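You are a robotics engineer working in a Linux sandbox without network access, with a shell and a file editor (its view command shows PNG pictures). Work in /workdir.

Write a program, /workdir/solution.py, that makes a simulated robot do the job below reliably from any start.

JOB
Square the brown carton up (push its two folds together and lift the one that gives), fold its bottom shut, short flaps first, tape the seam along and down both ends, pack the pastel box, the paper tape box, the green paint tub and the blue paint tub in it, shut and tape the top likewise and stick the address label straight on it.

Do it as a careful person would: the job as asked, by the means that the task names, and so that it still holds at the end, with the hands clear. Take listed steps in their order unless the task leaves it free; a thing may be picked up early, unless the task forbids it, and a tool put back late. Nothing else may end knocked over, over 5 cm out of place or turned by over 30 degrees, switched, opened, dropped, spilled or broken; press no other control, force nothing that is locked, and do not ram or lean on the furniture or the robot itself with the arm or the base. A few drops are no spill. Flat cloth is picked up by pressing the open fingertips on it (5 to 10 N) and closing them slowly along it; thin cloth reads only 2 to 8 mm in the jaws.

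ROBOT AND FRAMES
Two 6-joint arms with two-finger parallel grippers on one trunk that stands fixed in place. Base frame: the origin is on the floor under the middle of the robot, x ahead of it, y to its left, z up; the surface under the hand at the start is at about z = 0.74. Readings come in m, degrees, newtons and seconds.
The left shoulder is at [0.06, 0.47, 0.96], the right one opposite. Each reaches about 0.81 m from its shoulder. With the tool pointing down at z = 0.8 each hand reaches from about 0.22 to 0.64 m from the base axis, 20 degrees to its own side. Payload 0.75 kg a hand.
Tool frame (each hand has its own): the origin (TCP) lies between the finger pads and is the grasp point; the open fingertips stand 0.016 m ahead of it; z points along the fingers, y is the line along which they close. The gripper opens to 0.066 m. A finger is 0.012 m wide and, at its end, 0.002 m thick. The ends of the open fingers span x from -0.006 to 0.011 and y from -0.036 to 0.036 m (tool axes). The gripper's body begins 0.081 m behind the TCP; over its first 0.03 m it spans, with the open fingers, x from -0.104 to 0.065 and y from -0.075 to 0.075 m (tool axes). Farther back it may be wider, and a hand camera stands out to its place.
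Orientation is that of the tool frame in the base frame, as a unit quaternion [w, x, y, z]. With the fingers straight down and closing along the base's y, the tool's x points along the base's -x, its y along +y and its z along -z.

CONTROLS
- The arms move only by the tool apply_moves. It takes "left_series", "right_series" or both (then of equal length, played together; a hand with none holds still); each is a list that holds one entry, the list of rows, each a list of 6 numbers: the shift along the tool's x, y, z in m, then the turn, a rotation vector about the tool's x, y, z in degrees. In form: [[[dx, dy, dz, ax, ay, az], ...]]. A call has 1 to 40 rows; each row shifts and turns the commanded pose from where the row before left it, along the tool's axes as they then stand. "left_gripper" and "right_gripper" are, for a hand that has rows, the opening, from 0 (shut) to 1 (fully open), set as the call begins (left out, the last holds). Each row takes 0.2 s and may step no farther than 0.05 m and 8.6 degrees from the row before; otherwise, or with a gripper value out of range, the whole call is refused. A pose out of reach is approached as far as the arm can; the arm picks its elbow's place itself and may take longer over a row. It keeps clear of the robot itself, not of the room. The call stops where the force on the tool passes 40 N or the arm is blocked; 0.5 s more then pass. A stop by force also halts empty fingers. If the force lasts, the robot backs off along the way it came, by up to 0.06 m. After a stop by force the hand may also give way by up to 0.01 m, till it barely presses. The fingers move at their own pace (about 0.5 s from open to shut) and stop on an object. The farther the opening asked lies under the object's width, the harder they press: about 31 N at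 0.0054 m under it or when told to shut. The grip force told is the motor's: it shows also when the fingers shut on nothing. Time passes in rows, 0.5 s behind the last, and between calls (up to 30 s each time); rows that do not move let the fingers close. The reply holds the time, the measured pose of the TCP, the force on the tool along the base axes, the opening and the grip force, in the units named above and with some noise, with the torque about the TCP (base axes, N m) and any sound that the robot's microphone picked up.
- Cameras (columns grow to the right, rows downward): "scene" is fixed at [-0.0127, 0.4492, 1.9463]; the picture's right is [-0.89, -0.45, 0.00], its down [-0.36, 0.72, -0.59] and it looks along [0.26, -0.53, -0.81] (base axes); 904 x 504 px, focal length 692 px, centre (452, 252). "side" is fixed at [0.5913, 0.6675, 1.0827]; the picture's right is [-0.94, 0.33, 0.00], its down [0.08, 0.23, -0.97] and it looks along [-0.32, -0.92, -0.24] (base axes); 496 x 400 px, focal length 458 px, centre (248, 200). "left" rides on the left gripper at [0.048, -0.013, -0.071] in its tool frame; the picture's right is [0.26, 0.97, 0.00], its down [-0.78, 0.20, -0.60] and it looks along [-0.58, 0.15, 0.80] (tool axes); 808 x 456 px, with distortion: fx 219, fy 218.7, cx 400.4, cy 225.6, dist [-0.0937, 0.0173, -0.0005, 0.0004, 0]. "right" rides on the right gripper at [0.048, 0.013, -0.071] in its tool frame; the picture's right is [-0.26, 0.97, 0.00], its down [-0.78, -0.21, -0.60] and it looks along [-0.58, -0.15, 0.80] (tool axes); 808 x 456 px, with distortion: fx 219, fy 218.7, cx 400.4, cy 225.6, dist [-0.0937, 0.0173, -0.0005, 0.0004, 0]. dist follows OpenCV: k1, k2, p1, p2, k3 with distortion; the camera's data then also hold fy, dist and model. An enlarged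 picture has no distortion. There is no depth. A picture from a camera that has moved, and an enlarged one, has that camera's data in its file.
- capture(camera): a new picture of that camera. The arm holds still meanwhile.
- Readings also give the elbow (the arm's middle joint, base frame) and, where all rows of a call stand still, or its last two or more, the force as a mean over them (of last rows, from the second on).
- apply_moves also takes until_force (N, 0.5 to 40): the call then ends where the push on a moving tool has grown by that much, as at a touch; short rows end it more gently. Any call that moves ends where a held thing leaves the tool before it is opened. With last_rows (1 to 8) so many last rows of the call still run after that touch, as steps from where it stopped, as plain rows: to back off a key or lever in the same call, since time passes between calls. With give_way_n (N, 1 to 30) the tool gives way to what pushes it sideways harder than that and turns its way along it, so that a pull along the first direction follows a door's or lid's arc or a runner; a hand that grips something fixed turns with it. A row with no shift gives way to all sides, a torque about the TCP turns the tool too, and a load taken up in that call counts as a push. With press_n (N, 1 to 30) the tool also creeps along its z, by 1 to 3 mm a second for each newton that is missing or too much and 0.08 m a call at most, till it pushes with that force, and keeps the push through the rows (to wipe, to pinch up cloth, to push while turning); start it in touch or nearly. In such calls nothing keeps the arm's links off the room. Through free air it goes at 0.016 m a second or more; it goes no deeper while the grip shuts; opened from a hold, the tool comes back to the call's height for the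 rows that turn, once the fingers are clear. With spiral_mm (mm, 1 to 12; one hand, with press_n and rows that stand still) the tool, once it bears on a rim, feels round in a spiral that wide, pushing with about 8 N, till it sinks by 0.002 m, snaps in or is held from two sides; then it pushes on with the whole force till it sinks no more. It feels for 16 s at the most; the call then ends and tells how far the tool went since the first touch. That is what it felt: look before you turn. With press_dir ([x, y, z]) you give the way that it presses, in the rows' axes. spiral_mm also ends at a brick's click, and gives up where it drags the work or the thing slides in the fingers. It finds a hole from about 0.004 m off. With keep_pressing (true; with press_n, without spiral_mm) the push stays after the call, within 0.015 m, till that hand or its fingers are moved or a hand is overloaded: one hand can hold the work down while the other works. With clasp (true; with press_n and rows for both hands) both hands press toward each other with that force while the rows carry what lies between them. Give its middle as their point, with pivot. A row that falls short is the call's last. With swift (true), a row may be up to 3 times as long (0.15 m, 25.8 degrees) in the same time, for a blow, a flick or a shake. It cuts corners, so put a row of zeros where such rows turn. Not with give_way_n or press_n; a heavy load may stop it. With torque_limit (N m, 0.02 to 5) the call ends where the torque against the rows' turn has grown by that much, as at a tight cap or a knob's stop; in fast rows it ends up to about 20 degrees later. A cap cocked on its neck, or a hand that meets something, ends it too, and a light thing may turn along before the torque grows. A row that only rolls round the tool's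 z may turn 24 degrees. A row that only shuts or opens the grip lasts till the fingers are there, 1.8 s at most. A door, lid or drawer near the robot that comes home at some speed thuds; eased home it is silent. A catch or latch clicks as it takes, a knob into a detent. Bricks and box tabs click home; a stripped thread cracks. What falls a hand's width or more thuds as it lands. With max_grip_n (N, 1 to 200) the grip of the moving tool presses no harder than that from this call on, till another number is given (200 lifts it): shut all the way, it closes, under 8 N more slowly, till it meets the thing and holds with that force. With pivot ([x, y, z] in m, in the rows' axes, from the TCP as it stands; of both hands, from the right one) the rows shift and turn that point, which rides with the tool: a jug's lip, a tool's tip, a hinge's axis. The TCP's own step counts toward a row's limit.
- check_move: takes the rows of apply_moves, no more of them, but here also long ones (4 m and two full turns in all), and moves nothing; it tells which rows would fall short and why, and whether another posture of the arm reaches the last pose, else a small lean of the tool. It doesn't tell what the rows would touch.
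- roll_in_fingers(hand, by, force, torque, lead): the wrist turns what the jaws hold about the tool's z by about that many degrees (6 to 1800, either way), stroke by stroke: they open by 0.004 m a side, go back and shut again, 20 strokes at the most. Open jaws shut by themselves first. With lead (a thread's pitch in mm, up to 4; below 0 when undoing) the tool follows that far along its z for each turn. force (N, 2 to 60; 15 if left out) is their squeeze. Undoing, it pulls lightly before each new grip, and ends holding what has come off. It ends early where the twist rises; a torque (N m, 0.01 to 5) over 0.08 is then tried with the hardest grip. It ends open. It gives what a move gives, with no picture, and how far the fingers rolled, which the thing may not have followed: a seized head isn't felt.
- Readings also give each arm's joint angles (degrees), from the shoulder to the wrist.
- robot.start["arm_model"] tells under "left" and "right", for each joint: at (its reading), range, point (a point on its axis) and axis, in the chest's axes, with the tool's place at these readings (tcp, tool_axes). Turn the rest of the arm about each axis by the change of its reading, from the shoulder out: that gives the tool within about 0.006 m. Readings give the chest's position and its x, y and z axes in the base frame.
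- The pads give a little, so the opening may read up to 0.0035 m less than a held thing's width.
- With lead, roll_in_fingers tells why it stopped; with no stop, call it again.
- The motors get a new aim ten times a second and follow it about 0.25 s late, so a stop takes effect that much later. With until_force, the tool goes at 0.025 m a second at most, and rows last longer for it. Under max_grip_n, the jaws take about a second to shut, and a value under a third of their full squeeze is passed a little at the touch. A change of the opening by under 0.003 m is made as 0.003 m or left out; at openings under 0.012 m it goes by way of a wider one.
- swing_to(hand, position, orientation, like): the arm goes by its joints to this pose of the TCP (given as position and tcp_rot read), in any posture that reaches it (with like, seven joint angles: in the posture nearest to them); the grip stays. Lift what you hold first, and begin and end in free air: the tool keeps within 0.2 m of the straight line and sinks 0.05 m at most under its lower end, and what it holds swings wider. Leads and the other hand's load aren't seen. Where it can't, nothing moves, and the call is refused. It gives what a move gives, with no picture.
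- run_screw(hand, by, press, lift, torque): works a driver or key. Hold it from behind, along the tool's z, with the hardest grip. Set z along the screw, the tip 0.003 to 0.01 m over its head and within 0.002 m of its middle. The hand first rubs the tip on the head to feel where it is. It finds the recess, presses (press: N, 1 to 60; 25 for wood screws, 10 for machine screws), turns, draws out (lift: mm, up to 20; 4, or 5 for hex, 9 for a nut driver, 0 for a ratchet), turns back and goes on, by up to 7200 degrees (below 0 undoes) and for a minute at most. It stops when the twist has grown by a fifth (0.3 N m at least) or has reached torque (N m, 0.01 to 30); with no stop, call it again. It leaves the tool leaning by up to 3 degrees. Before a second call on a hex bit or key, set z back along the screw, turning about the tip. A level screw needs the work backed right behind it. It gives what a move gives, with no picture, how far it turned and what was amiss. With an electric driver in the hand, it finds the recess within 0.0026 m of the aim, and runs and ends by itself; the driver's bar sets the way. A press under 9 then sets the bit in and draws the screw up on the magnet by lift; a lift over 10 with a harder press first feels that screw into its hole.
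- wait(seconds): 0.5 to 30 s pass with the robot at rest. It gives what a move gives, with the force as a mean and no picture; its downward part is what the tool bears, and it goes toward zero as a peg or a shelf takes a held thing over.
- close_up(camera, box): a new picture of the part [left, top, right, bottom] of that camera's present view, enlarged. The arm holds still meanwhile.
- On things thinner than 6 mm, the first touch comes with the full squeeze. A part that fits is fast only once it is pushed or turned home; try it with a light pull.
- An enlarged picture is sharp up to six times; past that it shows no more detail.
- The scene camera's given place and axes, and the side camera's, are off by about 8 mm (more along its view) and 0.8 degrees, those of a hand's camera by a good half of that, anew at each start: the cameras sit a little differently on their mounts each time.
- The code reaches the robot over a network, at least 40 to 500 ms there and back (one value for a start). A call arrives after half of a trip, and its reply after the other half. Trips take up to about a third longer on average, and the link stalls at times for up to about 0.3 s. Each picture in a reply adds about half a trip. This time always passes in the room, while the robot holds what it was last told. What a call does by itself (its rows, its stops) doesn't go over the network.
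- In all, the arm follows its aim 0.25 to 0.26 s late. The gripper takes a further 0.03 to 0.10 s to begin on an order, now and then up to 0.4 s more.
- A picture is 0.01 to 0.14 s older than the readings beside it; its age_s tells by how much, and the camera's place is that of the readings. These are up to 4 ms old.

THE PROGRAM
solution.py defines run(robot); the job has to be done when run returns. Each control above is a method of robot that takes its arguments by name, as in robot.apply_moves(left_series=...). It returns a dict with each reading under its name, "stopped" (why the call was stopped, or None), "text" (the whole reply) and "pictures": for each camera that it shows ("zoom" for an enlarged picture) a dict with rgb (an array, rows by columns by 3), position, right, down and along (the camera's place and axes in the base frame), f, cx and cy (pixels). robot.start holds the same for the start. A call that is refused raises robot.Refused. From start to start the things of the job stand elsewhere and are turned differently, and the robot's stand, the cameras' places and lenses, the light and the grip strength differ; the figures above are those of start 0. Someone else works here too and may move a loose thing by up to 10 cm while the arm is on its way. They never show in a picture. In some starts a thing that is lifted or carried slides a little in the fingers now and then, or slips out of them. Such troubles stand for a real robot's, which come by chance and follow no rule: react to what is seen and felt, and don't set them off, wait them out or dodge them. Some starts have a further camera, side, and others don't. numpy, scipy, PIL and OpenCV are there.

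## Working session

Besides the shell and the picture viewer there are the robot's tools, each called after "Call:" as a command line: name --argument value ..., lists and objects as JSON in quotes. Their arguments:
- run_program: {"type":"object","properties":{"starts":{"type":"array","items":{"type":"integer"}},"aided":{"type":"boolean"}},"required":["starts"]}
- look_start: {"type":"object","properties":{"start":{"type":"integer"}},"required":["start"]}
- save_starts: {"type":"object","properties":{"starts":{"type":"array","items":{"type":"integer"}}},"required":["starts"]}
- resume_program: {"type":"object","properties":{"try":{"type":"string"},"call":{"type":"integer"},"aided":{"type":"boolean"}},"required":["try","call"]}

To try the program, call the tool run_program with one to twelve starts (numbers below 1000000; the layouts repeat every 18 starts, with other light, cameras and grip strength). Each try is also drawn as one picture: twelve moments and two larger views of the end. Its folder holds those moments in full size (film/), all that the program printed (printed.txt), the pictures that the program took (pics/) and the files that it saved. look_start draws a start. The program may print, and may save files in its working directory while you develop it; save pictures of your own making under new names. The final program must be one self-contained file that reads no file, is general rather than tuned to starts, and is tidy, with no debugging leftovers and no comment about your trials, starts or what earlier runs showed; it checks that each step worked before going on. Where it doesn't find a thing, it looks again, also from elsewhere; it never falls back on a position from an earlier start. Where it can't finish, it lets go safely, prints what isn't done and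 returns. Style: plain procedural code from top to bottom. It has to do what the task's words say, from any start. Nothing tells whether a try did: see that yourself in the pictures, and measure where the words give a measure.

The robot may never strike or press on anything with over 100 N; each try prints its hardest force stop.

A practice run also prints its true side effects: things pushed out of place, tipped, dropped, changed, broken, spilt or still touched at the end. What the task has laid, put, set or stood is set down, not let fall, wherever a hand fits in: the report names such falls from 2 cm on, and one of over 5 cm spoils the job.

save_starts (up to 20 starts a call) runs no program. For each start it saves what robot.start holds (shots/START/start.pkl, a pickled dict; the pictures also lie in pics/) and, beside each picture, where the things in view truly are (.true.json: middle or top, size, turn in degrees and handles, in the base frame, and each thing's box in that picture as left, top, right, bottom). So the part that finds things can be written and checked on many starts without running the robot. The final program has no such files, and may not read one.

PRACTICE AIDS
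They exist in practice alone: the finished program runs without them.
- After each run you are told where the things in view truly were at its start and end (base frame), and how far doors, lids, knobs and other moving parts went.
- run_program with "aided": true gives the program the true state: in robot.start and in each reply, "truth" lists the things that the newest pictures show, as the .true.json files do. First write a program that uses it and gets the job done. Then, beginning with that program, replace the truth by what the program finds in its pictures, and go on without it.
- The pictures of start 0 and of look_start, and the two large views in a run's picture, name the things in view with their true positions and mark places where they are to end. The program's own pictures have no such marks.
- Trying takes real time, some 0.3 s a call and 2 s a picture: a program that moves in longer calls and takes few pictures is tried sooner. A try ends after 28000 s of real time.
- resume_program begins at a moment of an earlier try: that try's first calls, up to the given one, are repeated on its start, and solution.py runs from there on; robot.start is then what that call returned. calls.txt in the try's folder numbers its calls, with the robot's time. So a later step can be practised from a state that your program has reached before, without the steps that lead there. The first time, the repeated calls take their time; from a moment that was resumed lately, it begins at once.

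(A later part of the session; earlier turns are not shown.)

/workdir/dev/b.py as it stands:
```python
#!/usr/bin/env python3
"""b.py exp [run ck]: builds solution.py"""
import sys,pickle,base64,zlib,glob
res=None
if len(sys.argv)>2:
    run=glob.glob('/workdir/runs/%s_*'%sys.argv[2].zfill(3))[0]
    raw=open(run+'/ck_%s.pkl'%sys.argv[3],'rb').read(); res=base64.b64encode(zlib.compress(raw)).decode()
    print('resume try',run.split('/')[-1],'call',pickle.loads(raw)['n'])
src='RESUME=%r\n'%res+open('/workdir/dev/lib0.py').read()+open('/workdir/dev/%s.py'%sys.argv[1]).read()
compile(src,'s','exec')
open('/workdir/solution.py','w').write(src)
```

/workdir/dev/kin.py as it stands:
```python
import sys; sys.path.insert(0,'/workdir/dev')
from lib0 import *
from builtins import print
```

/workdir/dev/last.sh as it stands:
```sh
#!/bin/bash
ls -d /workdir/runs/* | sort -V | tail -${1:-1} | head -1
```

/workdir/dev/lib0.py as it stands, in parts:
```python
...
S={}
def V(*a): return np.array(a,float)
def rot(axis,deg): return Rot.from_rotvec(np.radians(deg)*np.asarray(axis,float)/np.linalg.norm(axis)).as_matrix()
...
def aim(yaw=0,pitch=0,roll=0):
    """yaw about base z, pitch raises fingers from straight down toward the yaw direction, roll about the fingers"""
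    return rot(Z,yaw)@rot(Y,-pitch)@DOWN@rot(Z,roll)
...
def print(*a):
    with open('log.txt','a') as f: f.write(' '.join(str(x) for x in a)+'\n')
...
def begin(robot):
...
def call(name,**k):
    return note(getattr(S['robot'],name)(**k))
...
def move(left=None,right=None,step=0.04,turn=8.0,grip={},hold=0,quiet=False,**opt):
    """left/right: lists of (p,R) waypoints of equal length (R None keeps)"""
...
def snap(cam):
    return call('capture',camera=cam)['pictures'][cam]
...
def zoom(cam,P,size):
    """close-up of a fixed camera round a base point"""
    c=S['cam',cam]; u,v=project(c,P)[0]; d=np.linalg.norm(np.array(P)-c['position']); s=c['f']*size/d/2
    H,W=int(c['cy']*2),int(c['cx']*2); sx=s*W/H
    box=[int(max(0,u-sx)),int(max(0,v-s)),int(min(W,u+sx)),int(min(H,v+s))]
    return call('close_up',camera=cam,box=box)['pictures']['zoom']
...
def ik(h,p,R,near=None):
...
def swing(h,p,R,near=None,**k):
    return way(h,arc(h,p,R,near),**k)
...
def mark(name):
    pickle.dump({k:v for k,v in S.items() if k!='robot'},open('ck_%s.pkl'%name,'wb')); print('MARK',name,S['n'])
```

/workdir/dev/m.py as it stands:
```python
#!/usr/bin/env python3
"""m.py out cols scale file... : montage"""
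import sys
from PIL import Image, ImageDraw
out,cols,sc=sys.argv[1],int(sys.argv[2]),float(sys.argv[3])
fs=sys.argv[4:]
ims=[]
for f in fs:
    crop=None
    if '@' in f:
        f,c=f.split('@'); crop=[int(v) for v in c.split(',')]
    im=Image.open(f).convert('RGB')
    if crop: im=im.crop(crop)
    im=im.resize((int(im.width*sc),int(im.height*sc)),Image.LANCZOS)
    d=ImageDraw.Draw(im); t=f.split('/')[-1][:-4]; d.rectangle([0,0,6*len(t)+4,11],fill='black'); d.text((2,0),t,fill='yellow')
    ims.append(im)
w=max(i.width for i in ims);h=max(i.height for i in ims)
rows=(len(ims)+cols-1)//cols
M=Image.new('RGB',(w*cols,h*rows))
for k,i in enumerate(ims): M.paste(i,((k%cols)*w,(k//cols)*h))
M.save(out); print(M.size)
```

View /workdir/pics/maps.png

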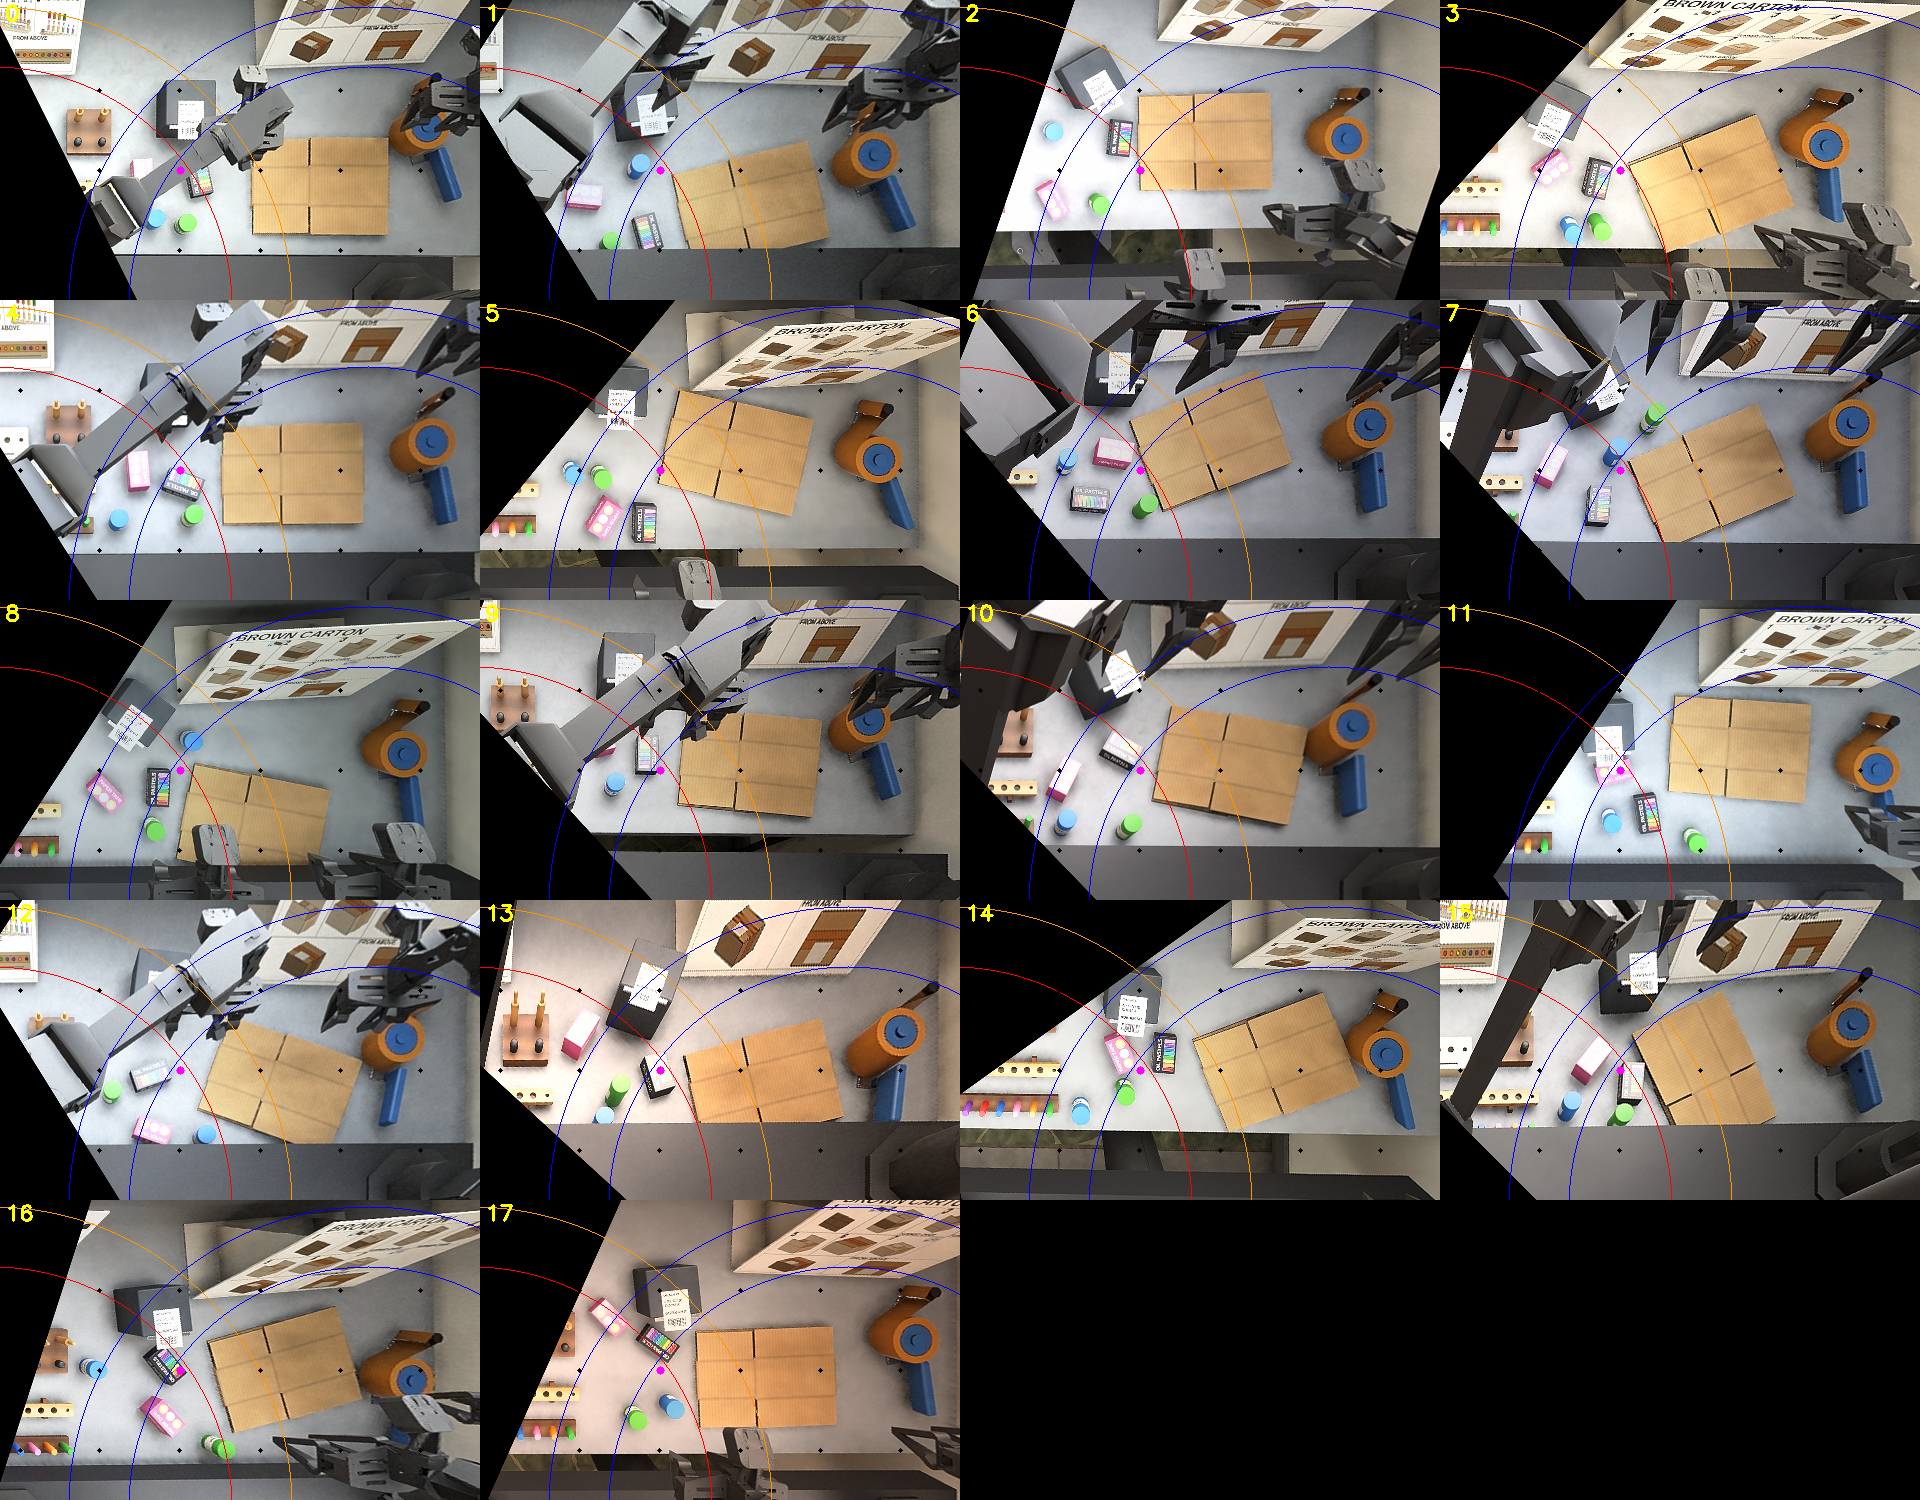

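```bash
cd /workdir && cat >> dev/lib0.py <<'EOF'
def at_tip(P,R,tip): return (P-R@np.array(tip,float),R)
def carton_truth(tag=''):
    T=S['truth']; o=[]
    if 'brown carton' in T: t=T['brown carton']; o.append('front %s yaw %s tilt %s'%(t['centre'],t['yaw'],t['tilt']))
    if 'brown carton inside' in T: t=T['brown carton inside']; o.append('in %s yaw %s'%(t['top'],t['yaw']))
    for n,t in sorted(T.items()):
        if 'now' in t: o.append('%s %d'%(''.join(w[0] if w!='bottom' else 'B' for w in n.split()[2:]).replace('f','F',0),t['now']))
    print('      C',tag,' | '.join(o))
def see(tag='',cams=('scene',)):
    T={}
    for c in cams:
        snap(c); T.update(S['truth'])
    S['truth']=T; carton_truth(tag)
EOF
cat > dev/e3.py <<'EOF'
def run(robot):
    begin(robot)
    yaw=-66.4; u=rot(Z,yaw)@X; c=V(0.351,-0.136,0.74)
    Lf=c-0.101*u; Rf=c+0.241*u
    LT=(0.011,0,0.016); RT=(0.002,0.033,0.016)
    RL=aim(yaw,25); RR=aim(yaw+180,25,-90)
    print(RR)
    swing('left',*at_tip(Lf-0.02*u+0.08*Z,RL,LT))
    swing('right',*at_tip(Rf+0.02*u+0.10*Z,RR,RT))
    move(left=at_tip(Lf-0.02*u+0.02*Z,RL,LT),right=at_tip(Rf+0.02*u+0.02*Z,RR,RT),step=0.02)
    move(left=at_tip(Lf-0.02*u-0.006*Z,RL,LT),right=at_tip(Rf+0.02*u-0.006*Z,RR,RT),step=0.005,hold=2)
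    zoom('scene',Rf,0.15); zoom('scene',Lf,0.15)
    mark('a')
    move(left=at_tip(Lf-0.005*u-0.004*Z,RL,LT),right=at_tip(Rf-0.015*u-0.004*Z,RR,RT),step=0.005,hold=2)
    zoom('scene',Rf,0.15); zoom('scene',Lf,0.15); see('push')
    for th in (10,25,45,70,90):
        t=np.radians(th); s=0.14*(1-np.cos(t))
        RL=aim(yaw,25+max(0,th-25)*25/65)
        move(left=at_tip(Lf+(s-0.005)*u-0.004*Z,RL,LT),right=at_tip(Rf-0.015*u+(0.14*np.sin(t)-0.015)*Z,RR,RT),step=0.008,hold=2)
        see(th)
    mark('b')
    move(right=at_tip(Rf+0.03*u+0.2*Z,RR,RT),step=0.01)
    see('free')
    call('wait',seconds=5); see('5s')
EOF
dev/b.py e3; python3 - <<'EOF'
import sys; sys.path.insert(0,'/workdir/dev')
from kin import *
yaw=-66.4; u=rot(Z,yaw)@X; c=V(0.351,-0.136,0.74)
Lf=c-0.101*u; Rf=c+0.241*u
LT=(0.011,0,0.016); RT=(0.002,0.033,0.016)
RL=aim(yaw,25); RR=aim(yaw+180,25,-90); print(RR)
print(ik('left',*at_tip(Lf,RL,LT)),ik('left',*at_tip(Lf+.14*u,aim(yaw,50),LT)),ik('right',*at_tip(Rf,RR,RT)),ik('right',*at_tip(Rf+.14*Z,RR,RT)))
EOF
```

```text
[[ 0.91636273  0.36283945 -0.16919481]
 [ 0.40034903 -0.83050668  0.38727162]
 [-0.         -0.42261826 -0.90630779]]
[63.58722122 45.42733137 83.22820776  2.67379484 26.39575132 -4.9449902 ] [ 63.90716821  63.40559559  57.34287376  11.68235193   9.47098635 -13.13035598] [  7.78879439  33.83003105 105.0775423   30.78701943  52.60159401 142.75456971] [  7.78879439  17.57015127  99.85635489  25.37091988  71.6242557  154.14575832]
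```

Call:
run_program --starts '[7]' --aided true

```text
start 7: the program ran to its end; ended at 36 s after 24 calls; force stops 2, the hardest at 40 N; side effects: kit carton right is still touched; picture: runs/010_start7/film.png
truly, at the start (base frame, m): brown carton middle [0.351, -0.136, 0.742], turned -66.0 degrees; pastel box middle [0.305, 0.077, 0.75], turned -4.0 degrees; brown carton inside top [0.311, -0.154, 0.813], turned -66.0 degrees; paper tape box middle [0.4, 0.196, 0.755], turned -26.0 degrees; green paint tub middle [0.51, -0.047, 0.76], turned -75.0 degrees; blue paint tub middle [0.429, 0.042, 0.76], turned 22.0 degrees; address label middle [0.535, 0.093, 0.815], turned -66.0 degrees; brown carton back wall middle [0.407, -0.264, 0.751], turned to 178.0 degrees (shut 90.0, open 0.0); brown carton back top flap middle [0.486, -0.23, 0.751], turned to 0.0 degrees (shut 90.0, open 0.0); brown carton back bottom flap middle [0.328, -0.299, 0.751], turned to 0.0 degrees (shut 90.0, open 0.0); brown carton front top flap middle [0.431, -0.102, 0.742], turned to 0.0 degrees (shut 90.0, open 0.0); brown carton left wall middle [0.339, -0.108, 0.748], turned to 2.0 degrees (shut 90.0, open 0.0); brown carton front bottom flap middle [0.272, -0.17, 0.742], turned to 0.0 degrees (shut 90.0, open 0.0); brown carton left top flap middle [0.415, -0.076, 0.748], turned to 0.0 degrees (shut 90.0, open 0.0); blue tape gun middle [0.437, -0.494, 0.769], turned 4.0 degrees; brown carton left bottom flap middle [0.264, -0.141, 0.748], turned to 0.0 degrees (shut 90.0, open 0.0)
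truly, at the end (base frame, m): brown carton middle [0.393, -0.215, 0.802], turned -67.0 degrees; pastel box middle [0.305, 0.077, 0.75], turned -4.0 degrees; brown carton inside top [0.335, -0.192, 0.859], turned -67.0 degrees; paper tape box middle [0.4, 0.196, 0.755], turned -26.0 degrees; green paint tub middle [0.51, -0.047, 0.76], turned -75.0 degrees; blue paint tub middle [0.429, 0.042, 0.76], turned 22.0 degrees; address label middle [0.535, 0.093, 0.815], turned -66.0 degrees; brown carton right wall middle [0.445, -0.339, 0.906], turned to 2.0 degrees (shut 90.0, open 0.0); brown carton left wall middle [0.382, -0.189, 0.789], turned to 2.0 degrees (shut 90.0, open 0.0); brown carton back wall middle [0.434, -0.313, 0.893], turned to 178.0 degrees (shut 90.0, open 0.0); brown carton right bottom flap middle [0.369, -0.37, 0.906], turned to -0.0 degrees (shut 90.0, open 0.0); brown carton left top flap middle [0.458, -0.157, 0.789], turned to 0.0 degrees (shut 90.0, open 0.0); brown carton right top flap middle [0.521, -0.306, 0.906], turned to -0.0 degrees (shut 90.0, open 0.0); brown carton left bottom flap middle [0.306, -0.221, 0.789], turned to 0.0 degrees (shut 90.0, open 0.0); brown carton back bottom flap middle [0.354, -0.346, 0.893], turned to 0.0 degrees (shut 90.0, open 0.0); brown carton back top flap middle [0.513, -0.279, 0.893], turned to 0.0 degrees (shut 90.0, open 0.0)
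truly, parts that move: brown carton back wall turns from 90 (shut) to 0 (open) degrees: 178 at the start, 178 to 178 on the way, 178 at the end; brown carton back top flap turns from 90 (shut) to 0 (open) degrees: 0 at the start, 0 to 0 on the way, 0 at the end; brown carton back bottom flap turns from 90 (shut) to 0 (open) degrees: 0 at the start, 0 to 0 on the way, 0 at the end; brown carton front top flap turns from 90 (shut) to 0 (open) degrees: 0 at the start, 0 to 0 on the way, 0 at the end; brown carton left wall turns from 90 (shut) to 0 (open) degrees: 2 at the start, 2 to 2 on the way, 2 at the end; brown carton front bottom flap turns from 90 (shut) to 0 (open) degrees: 0 at the start, 0 to 0.1 on the way, 0.1 at the end; brown carton left top flap turns from 90 (shut) to 0 (open) degrees: 0 at the start, 0 to 0 on the way, 0 at the end; brown carton left bottom flap turns from 90 (shut) to 0 (open) degrees: 0 at the start, 0 to 0 on the way, 0 at the end
```

```bash
cd /workdir && R=$(dev/last.sh); cut -c1-200 $R/log.txt | tail -n +3;  dev/m.py pics/a.png 3 0.7 $(ls $R/pics/*.png | tail -n +5)
```

```text
 [-0.         -0.42261826 -0.90630779]]
  1  l at [ 0.3075 -0.0286  0.8486] err [ 3.7 -0.5  9.5] ang [-0.5 -0.5  0.1] F [0.6 0.9 4.7] gap 0.0661 q [63 33 88  2 34 -4]
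  2  r at [ 0.4469 -0.3525  0.8748] err [2.5 2.3 6.4] ang [ 0.4 -0.8  0.6] F [3.7 0.3 5.3] gap 0.0661 q [  5  22 100  26  68 149]
  3  l at [ 0.3069 -0.0298  0.7889] err [ 3.1 -1.7  9.8] ang [-0.4 -0.7  0.3] F [ 2.3 -2.4  5.1] gap 0.0661 q [63 39 89  2 26 -4]
  3  r at [ 0.4488 -0.353   0.7965] err [4.4 1.8 8.1] ang [ 0.5 -0.7  0.2] F [4.4 0.2 4.4] gap 0.0661 q [  5  31 103  29  57 143]
  4  l at [ 0.3053 -0.0278  0.7588] err [1.5 0.3 5.7] ang [ 0.1 -0.3  0.3] F [-4.9 10.4  5.4] gap 0.0661 q [63 43 89  2 23 -5]
  4  r at [ 0.4483 -0.3507  0.7705] err [3.9 4.1 8.1] ang [ 0.8 -0.6  0.2] F [-0.3  1.4  7.5] gap 0.0654 q [  5  35 103  30  54 141]
MARK a 6
  7  l at [ 0.3113 -0.0409  0.7582] err [1.5 0.9 3.1] ang [ 0.1 -0.1  0.4] F [-7.4 15.6  5. ] gap 0.0661 q [64 45 85  2 26 -4]
  7  r at [ 0.4385 -0.3312  0.7677] err [ 8.1 -8.5  3.3] ang [ 0.1 -0.7 -0.8] F [13.2 -7.6  3.4] gap 0.0661 q [  8  34 105  32  51 143]
      C push front [0.353, -0.136, 0.743] yaw -68.0 tilt 0 | in [0.312, -0.153, 0.815] yaw -68.0 | bBf 0 | btf 0 | bw 178 | fBf 0 | ftf 0 | lBf 0 | ltf 0 | lw 2
 11  l at [ 0.3114 -0.0407  0.7581] err [0.7 3.1 3. ] ang [ 0.6 -0.1 -0.1] F [-11.2  23.2   8.6] gap 0.0661 q [64 45 84  2 26 -5]
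 11  r at [ 0.4363 -0.3317  0.772 ] err [ 5.9 -9.  -5.8] ang [-0.3  0.  -1. ] F [15.8 -6.2 -8.4] gap 0.0661 q [  8  33 105  31  52 144]
      C 10 front [0.352, -0.135, 0.744] yaw -68.0 tilt 1 | in [0.311, -0.151, 0.816] yaw -68.0 | bBf 0 | btf 0 | bw 178 | fBf 0 | ftf 0 | lBf 0 | ltf 0 | lw 2
   >> stopped in row 6 (left hand): the force on the tool passed its limit at 40 N (the readings are from after the stop); the commanded pose is now the measured one ['stops so far: 1, the hardest at 
 13 stop l at [ 0.3142 -0.0461  0.758 ] err [-0.9  7.7  2.9] ang [ 1.5  0.2 -0.2] F [ 1.8 -4.9  1.9] gap 0.0657 q [64 46 81  2 29 -5]
 13 stop r at [ 0.4375 -0.3365  0.8036] err [  7.1 -13.8  -9. ] ang [-0.7 -0.5 -1.2] F [-2.9 -1.6  3.8] gap 0.0661 q [  8  29 105  29  56 147]
      C 25 front [0.355, -0.141, 0.753] yaw -68.0 tilt 6 | in [0.31, -0.151, 0.824] yaw -68.0 | bBf 0 | btf 0 | bw 178 | fBf 0 | ftf 0 | lBf 0 | ltf 0 | lw 2
   >> None ['stops so far: 1, the hardest at 40 N']
 15  l at [ 0.3256 -0.0745  0.7595] err [0.4 2.5 4.1] ang [ 0.3  0.  -0. ] F [-7.2 14.7  5.8] gap 0.0661 q [64 48 80  4 19 -6]
 15  r at [ 0.4275 -0.3253  0.8394] err [ -2.9  -2.6 -13. ] ang [-0.4  1.4 -0.5] F [ 0.8 -2.8 -6.4] gap 0.0661 q [ 10  24 105  28  62 151]
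      C 45 front [0.367, -0.167, 0.776] yaw -68.0 tilt 20 | in [0.316, -0.161, 0.844] yaw -68.0 | bBf 0 | btf 0 | bw 178 | fBf 0 | ftf 0 | lBf 0 | ltf 0 | lw 2
   >> None ['stops so far: 1, the hardest at 40 N']
 17  l at [ 0.346  -0.1185  0.7614] err [1.6 2.4 6.2] ang [0.5 0.2 0.1] F [-11.7  22.9  10.7] gap 0.0661 q [ 64  54  72   8  12 -10]
 17  r at [ 0.4302 -0.3288  0.8739] err [ -0.2  -6.1 -11.1] ang [-0.6  1.  -0.9] F [-1.1 -6.3 -3.5] gap 0.0661 q [  9  20 103  26  66 154]
      C 70 front [0.385, -0.202, 0.793] yaw -67.0 tilt 31 | in [0.33, -0.184, 0.855] yaw -67.0 | bBf 0 | btf 0 | bw 178 | fBf 0 | ftf 0 | lBf 0 | ltf 0 | lw 2
   >> stopped in row 5 (left hand): the force on the tool passed its limit at 40 N (the readings are from after the stop); the commanded pose is now the measured one ['stops so far: 2, the hardest at 
 19 stop l at [ 0.3535 -0.1347  0.759 ] err [-9.  27.7  4.3] ang [ 4.6  1.9 -0.3] F [  9.6 -16.2  -3.3] gap 0.0661 q [ 64  57  67  12  10 -14]
 19 stop r at [ 0.4385 -0.3397  0.8872] err [  8.1 -17.   -6.2] ang [-1.  -1.1 -2.1] F [ 5.7 -1.5  4.3] gap 0.0661 q [  8  19 102  25  67 154]
      C 90 front [0.394, -0.218, 0.798] yaw -67.0 tilt 34 | in [0.337, -0.198, 0.857] yaw -67.0 | bBf 0 | btf 0 | bw 178 | fBf 0 | ftf 0 | lBf 0 | ltf 0 | lw 2
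MARK b 20
   >> None ['stops so far: 2, the hardest at 40 N']
 21  r at [ 0.4446 -0.3605  0.9518] err [ -3.8   3.4 -16.6] ang [0.  2.4 0.2] F [-2.7  1.4 -7.4] gap 0.0661 q [  4  17  92  24  83 155]
      C free front [0.393, -0.215, 0.801] yaw -67.0 tilt 37 | in [0.335, -0.193, 0.859] yaw -67.0 | bBf 0 | btf 0 | bw 178 | fBf 0 | ftf 0 | lBf 0 | ltf 0 | lw 2
      C 5s front [0.393, -0.215, 0.802] yaw -67.0 tilt 37 | in [0.335, -0.192, 0.859] yaw -67.0 | bBf 0 | btf 0 | bw 178 | fBf 0 | ftf 0 | lBf 0 | ltf 0 | lw 2
(1896, 1408)
```

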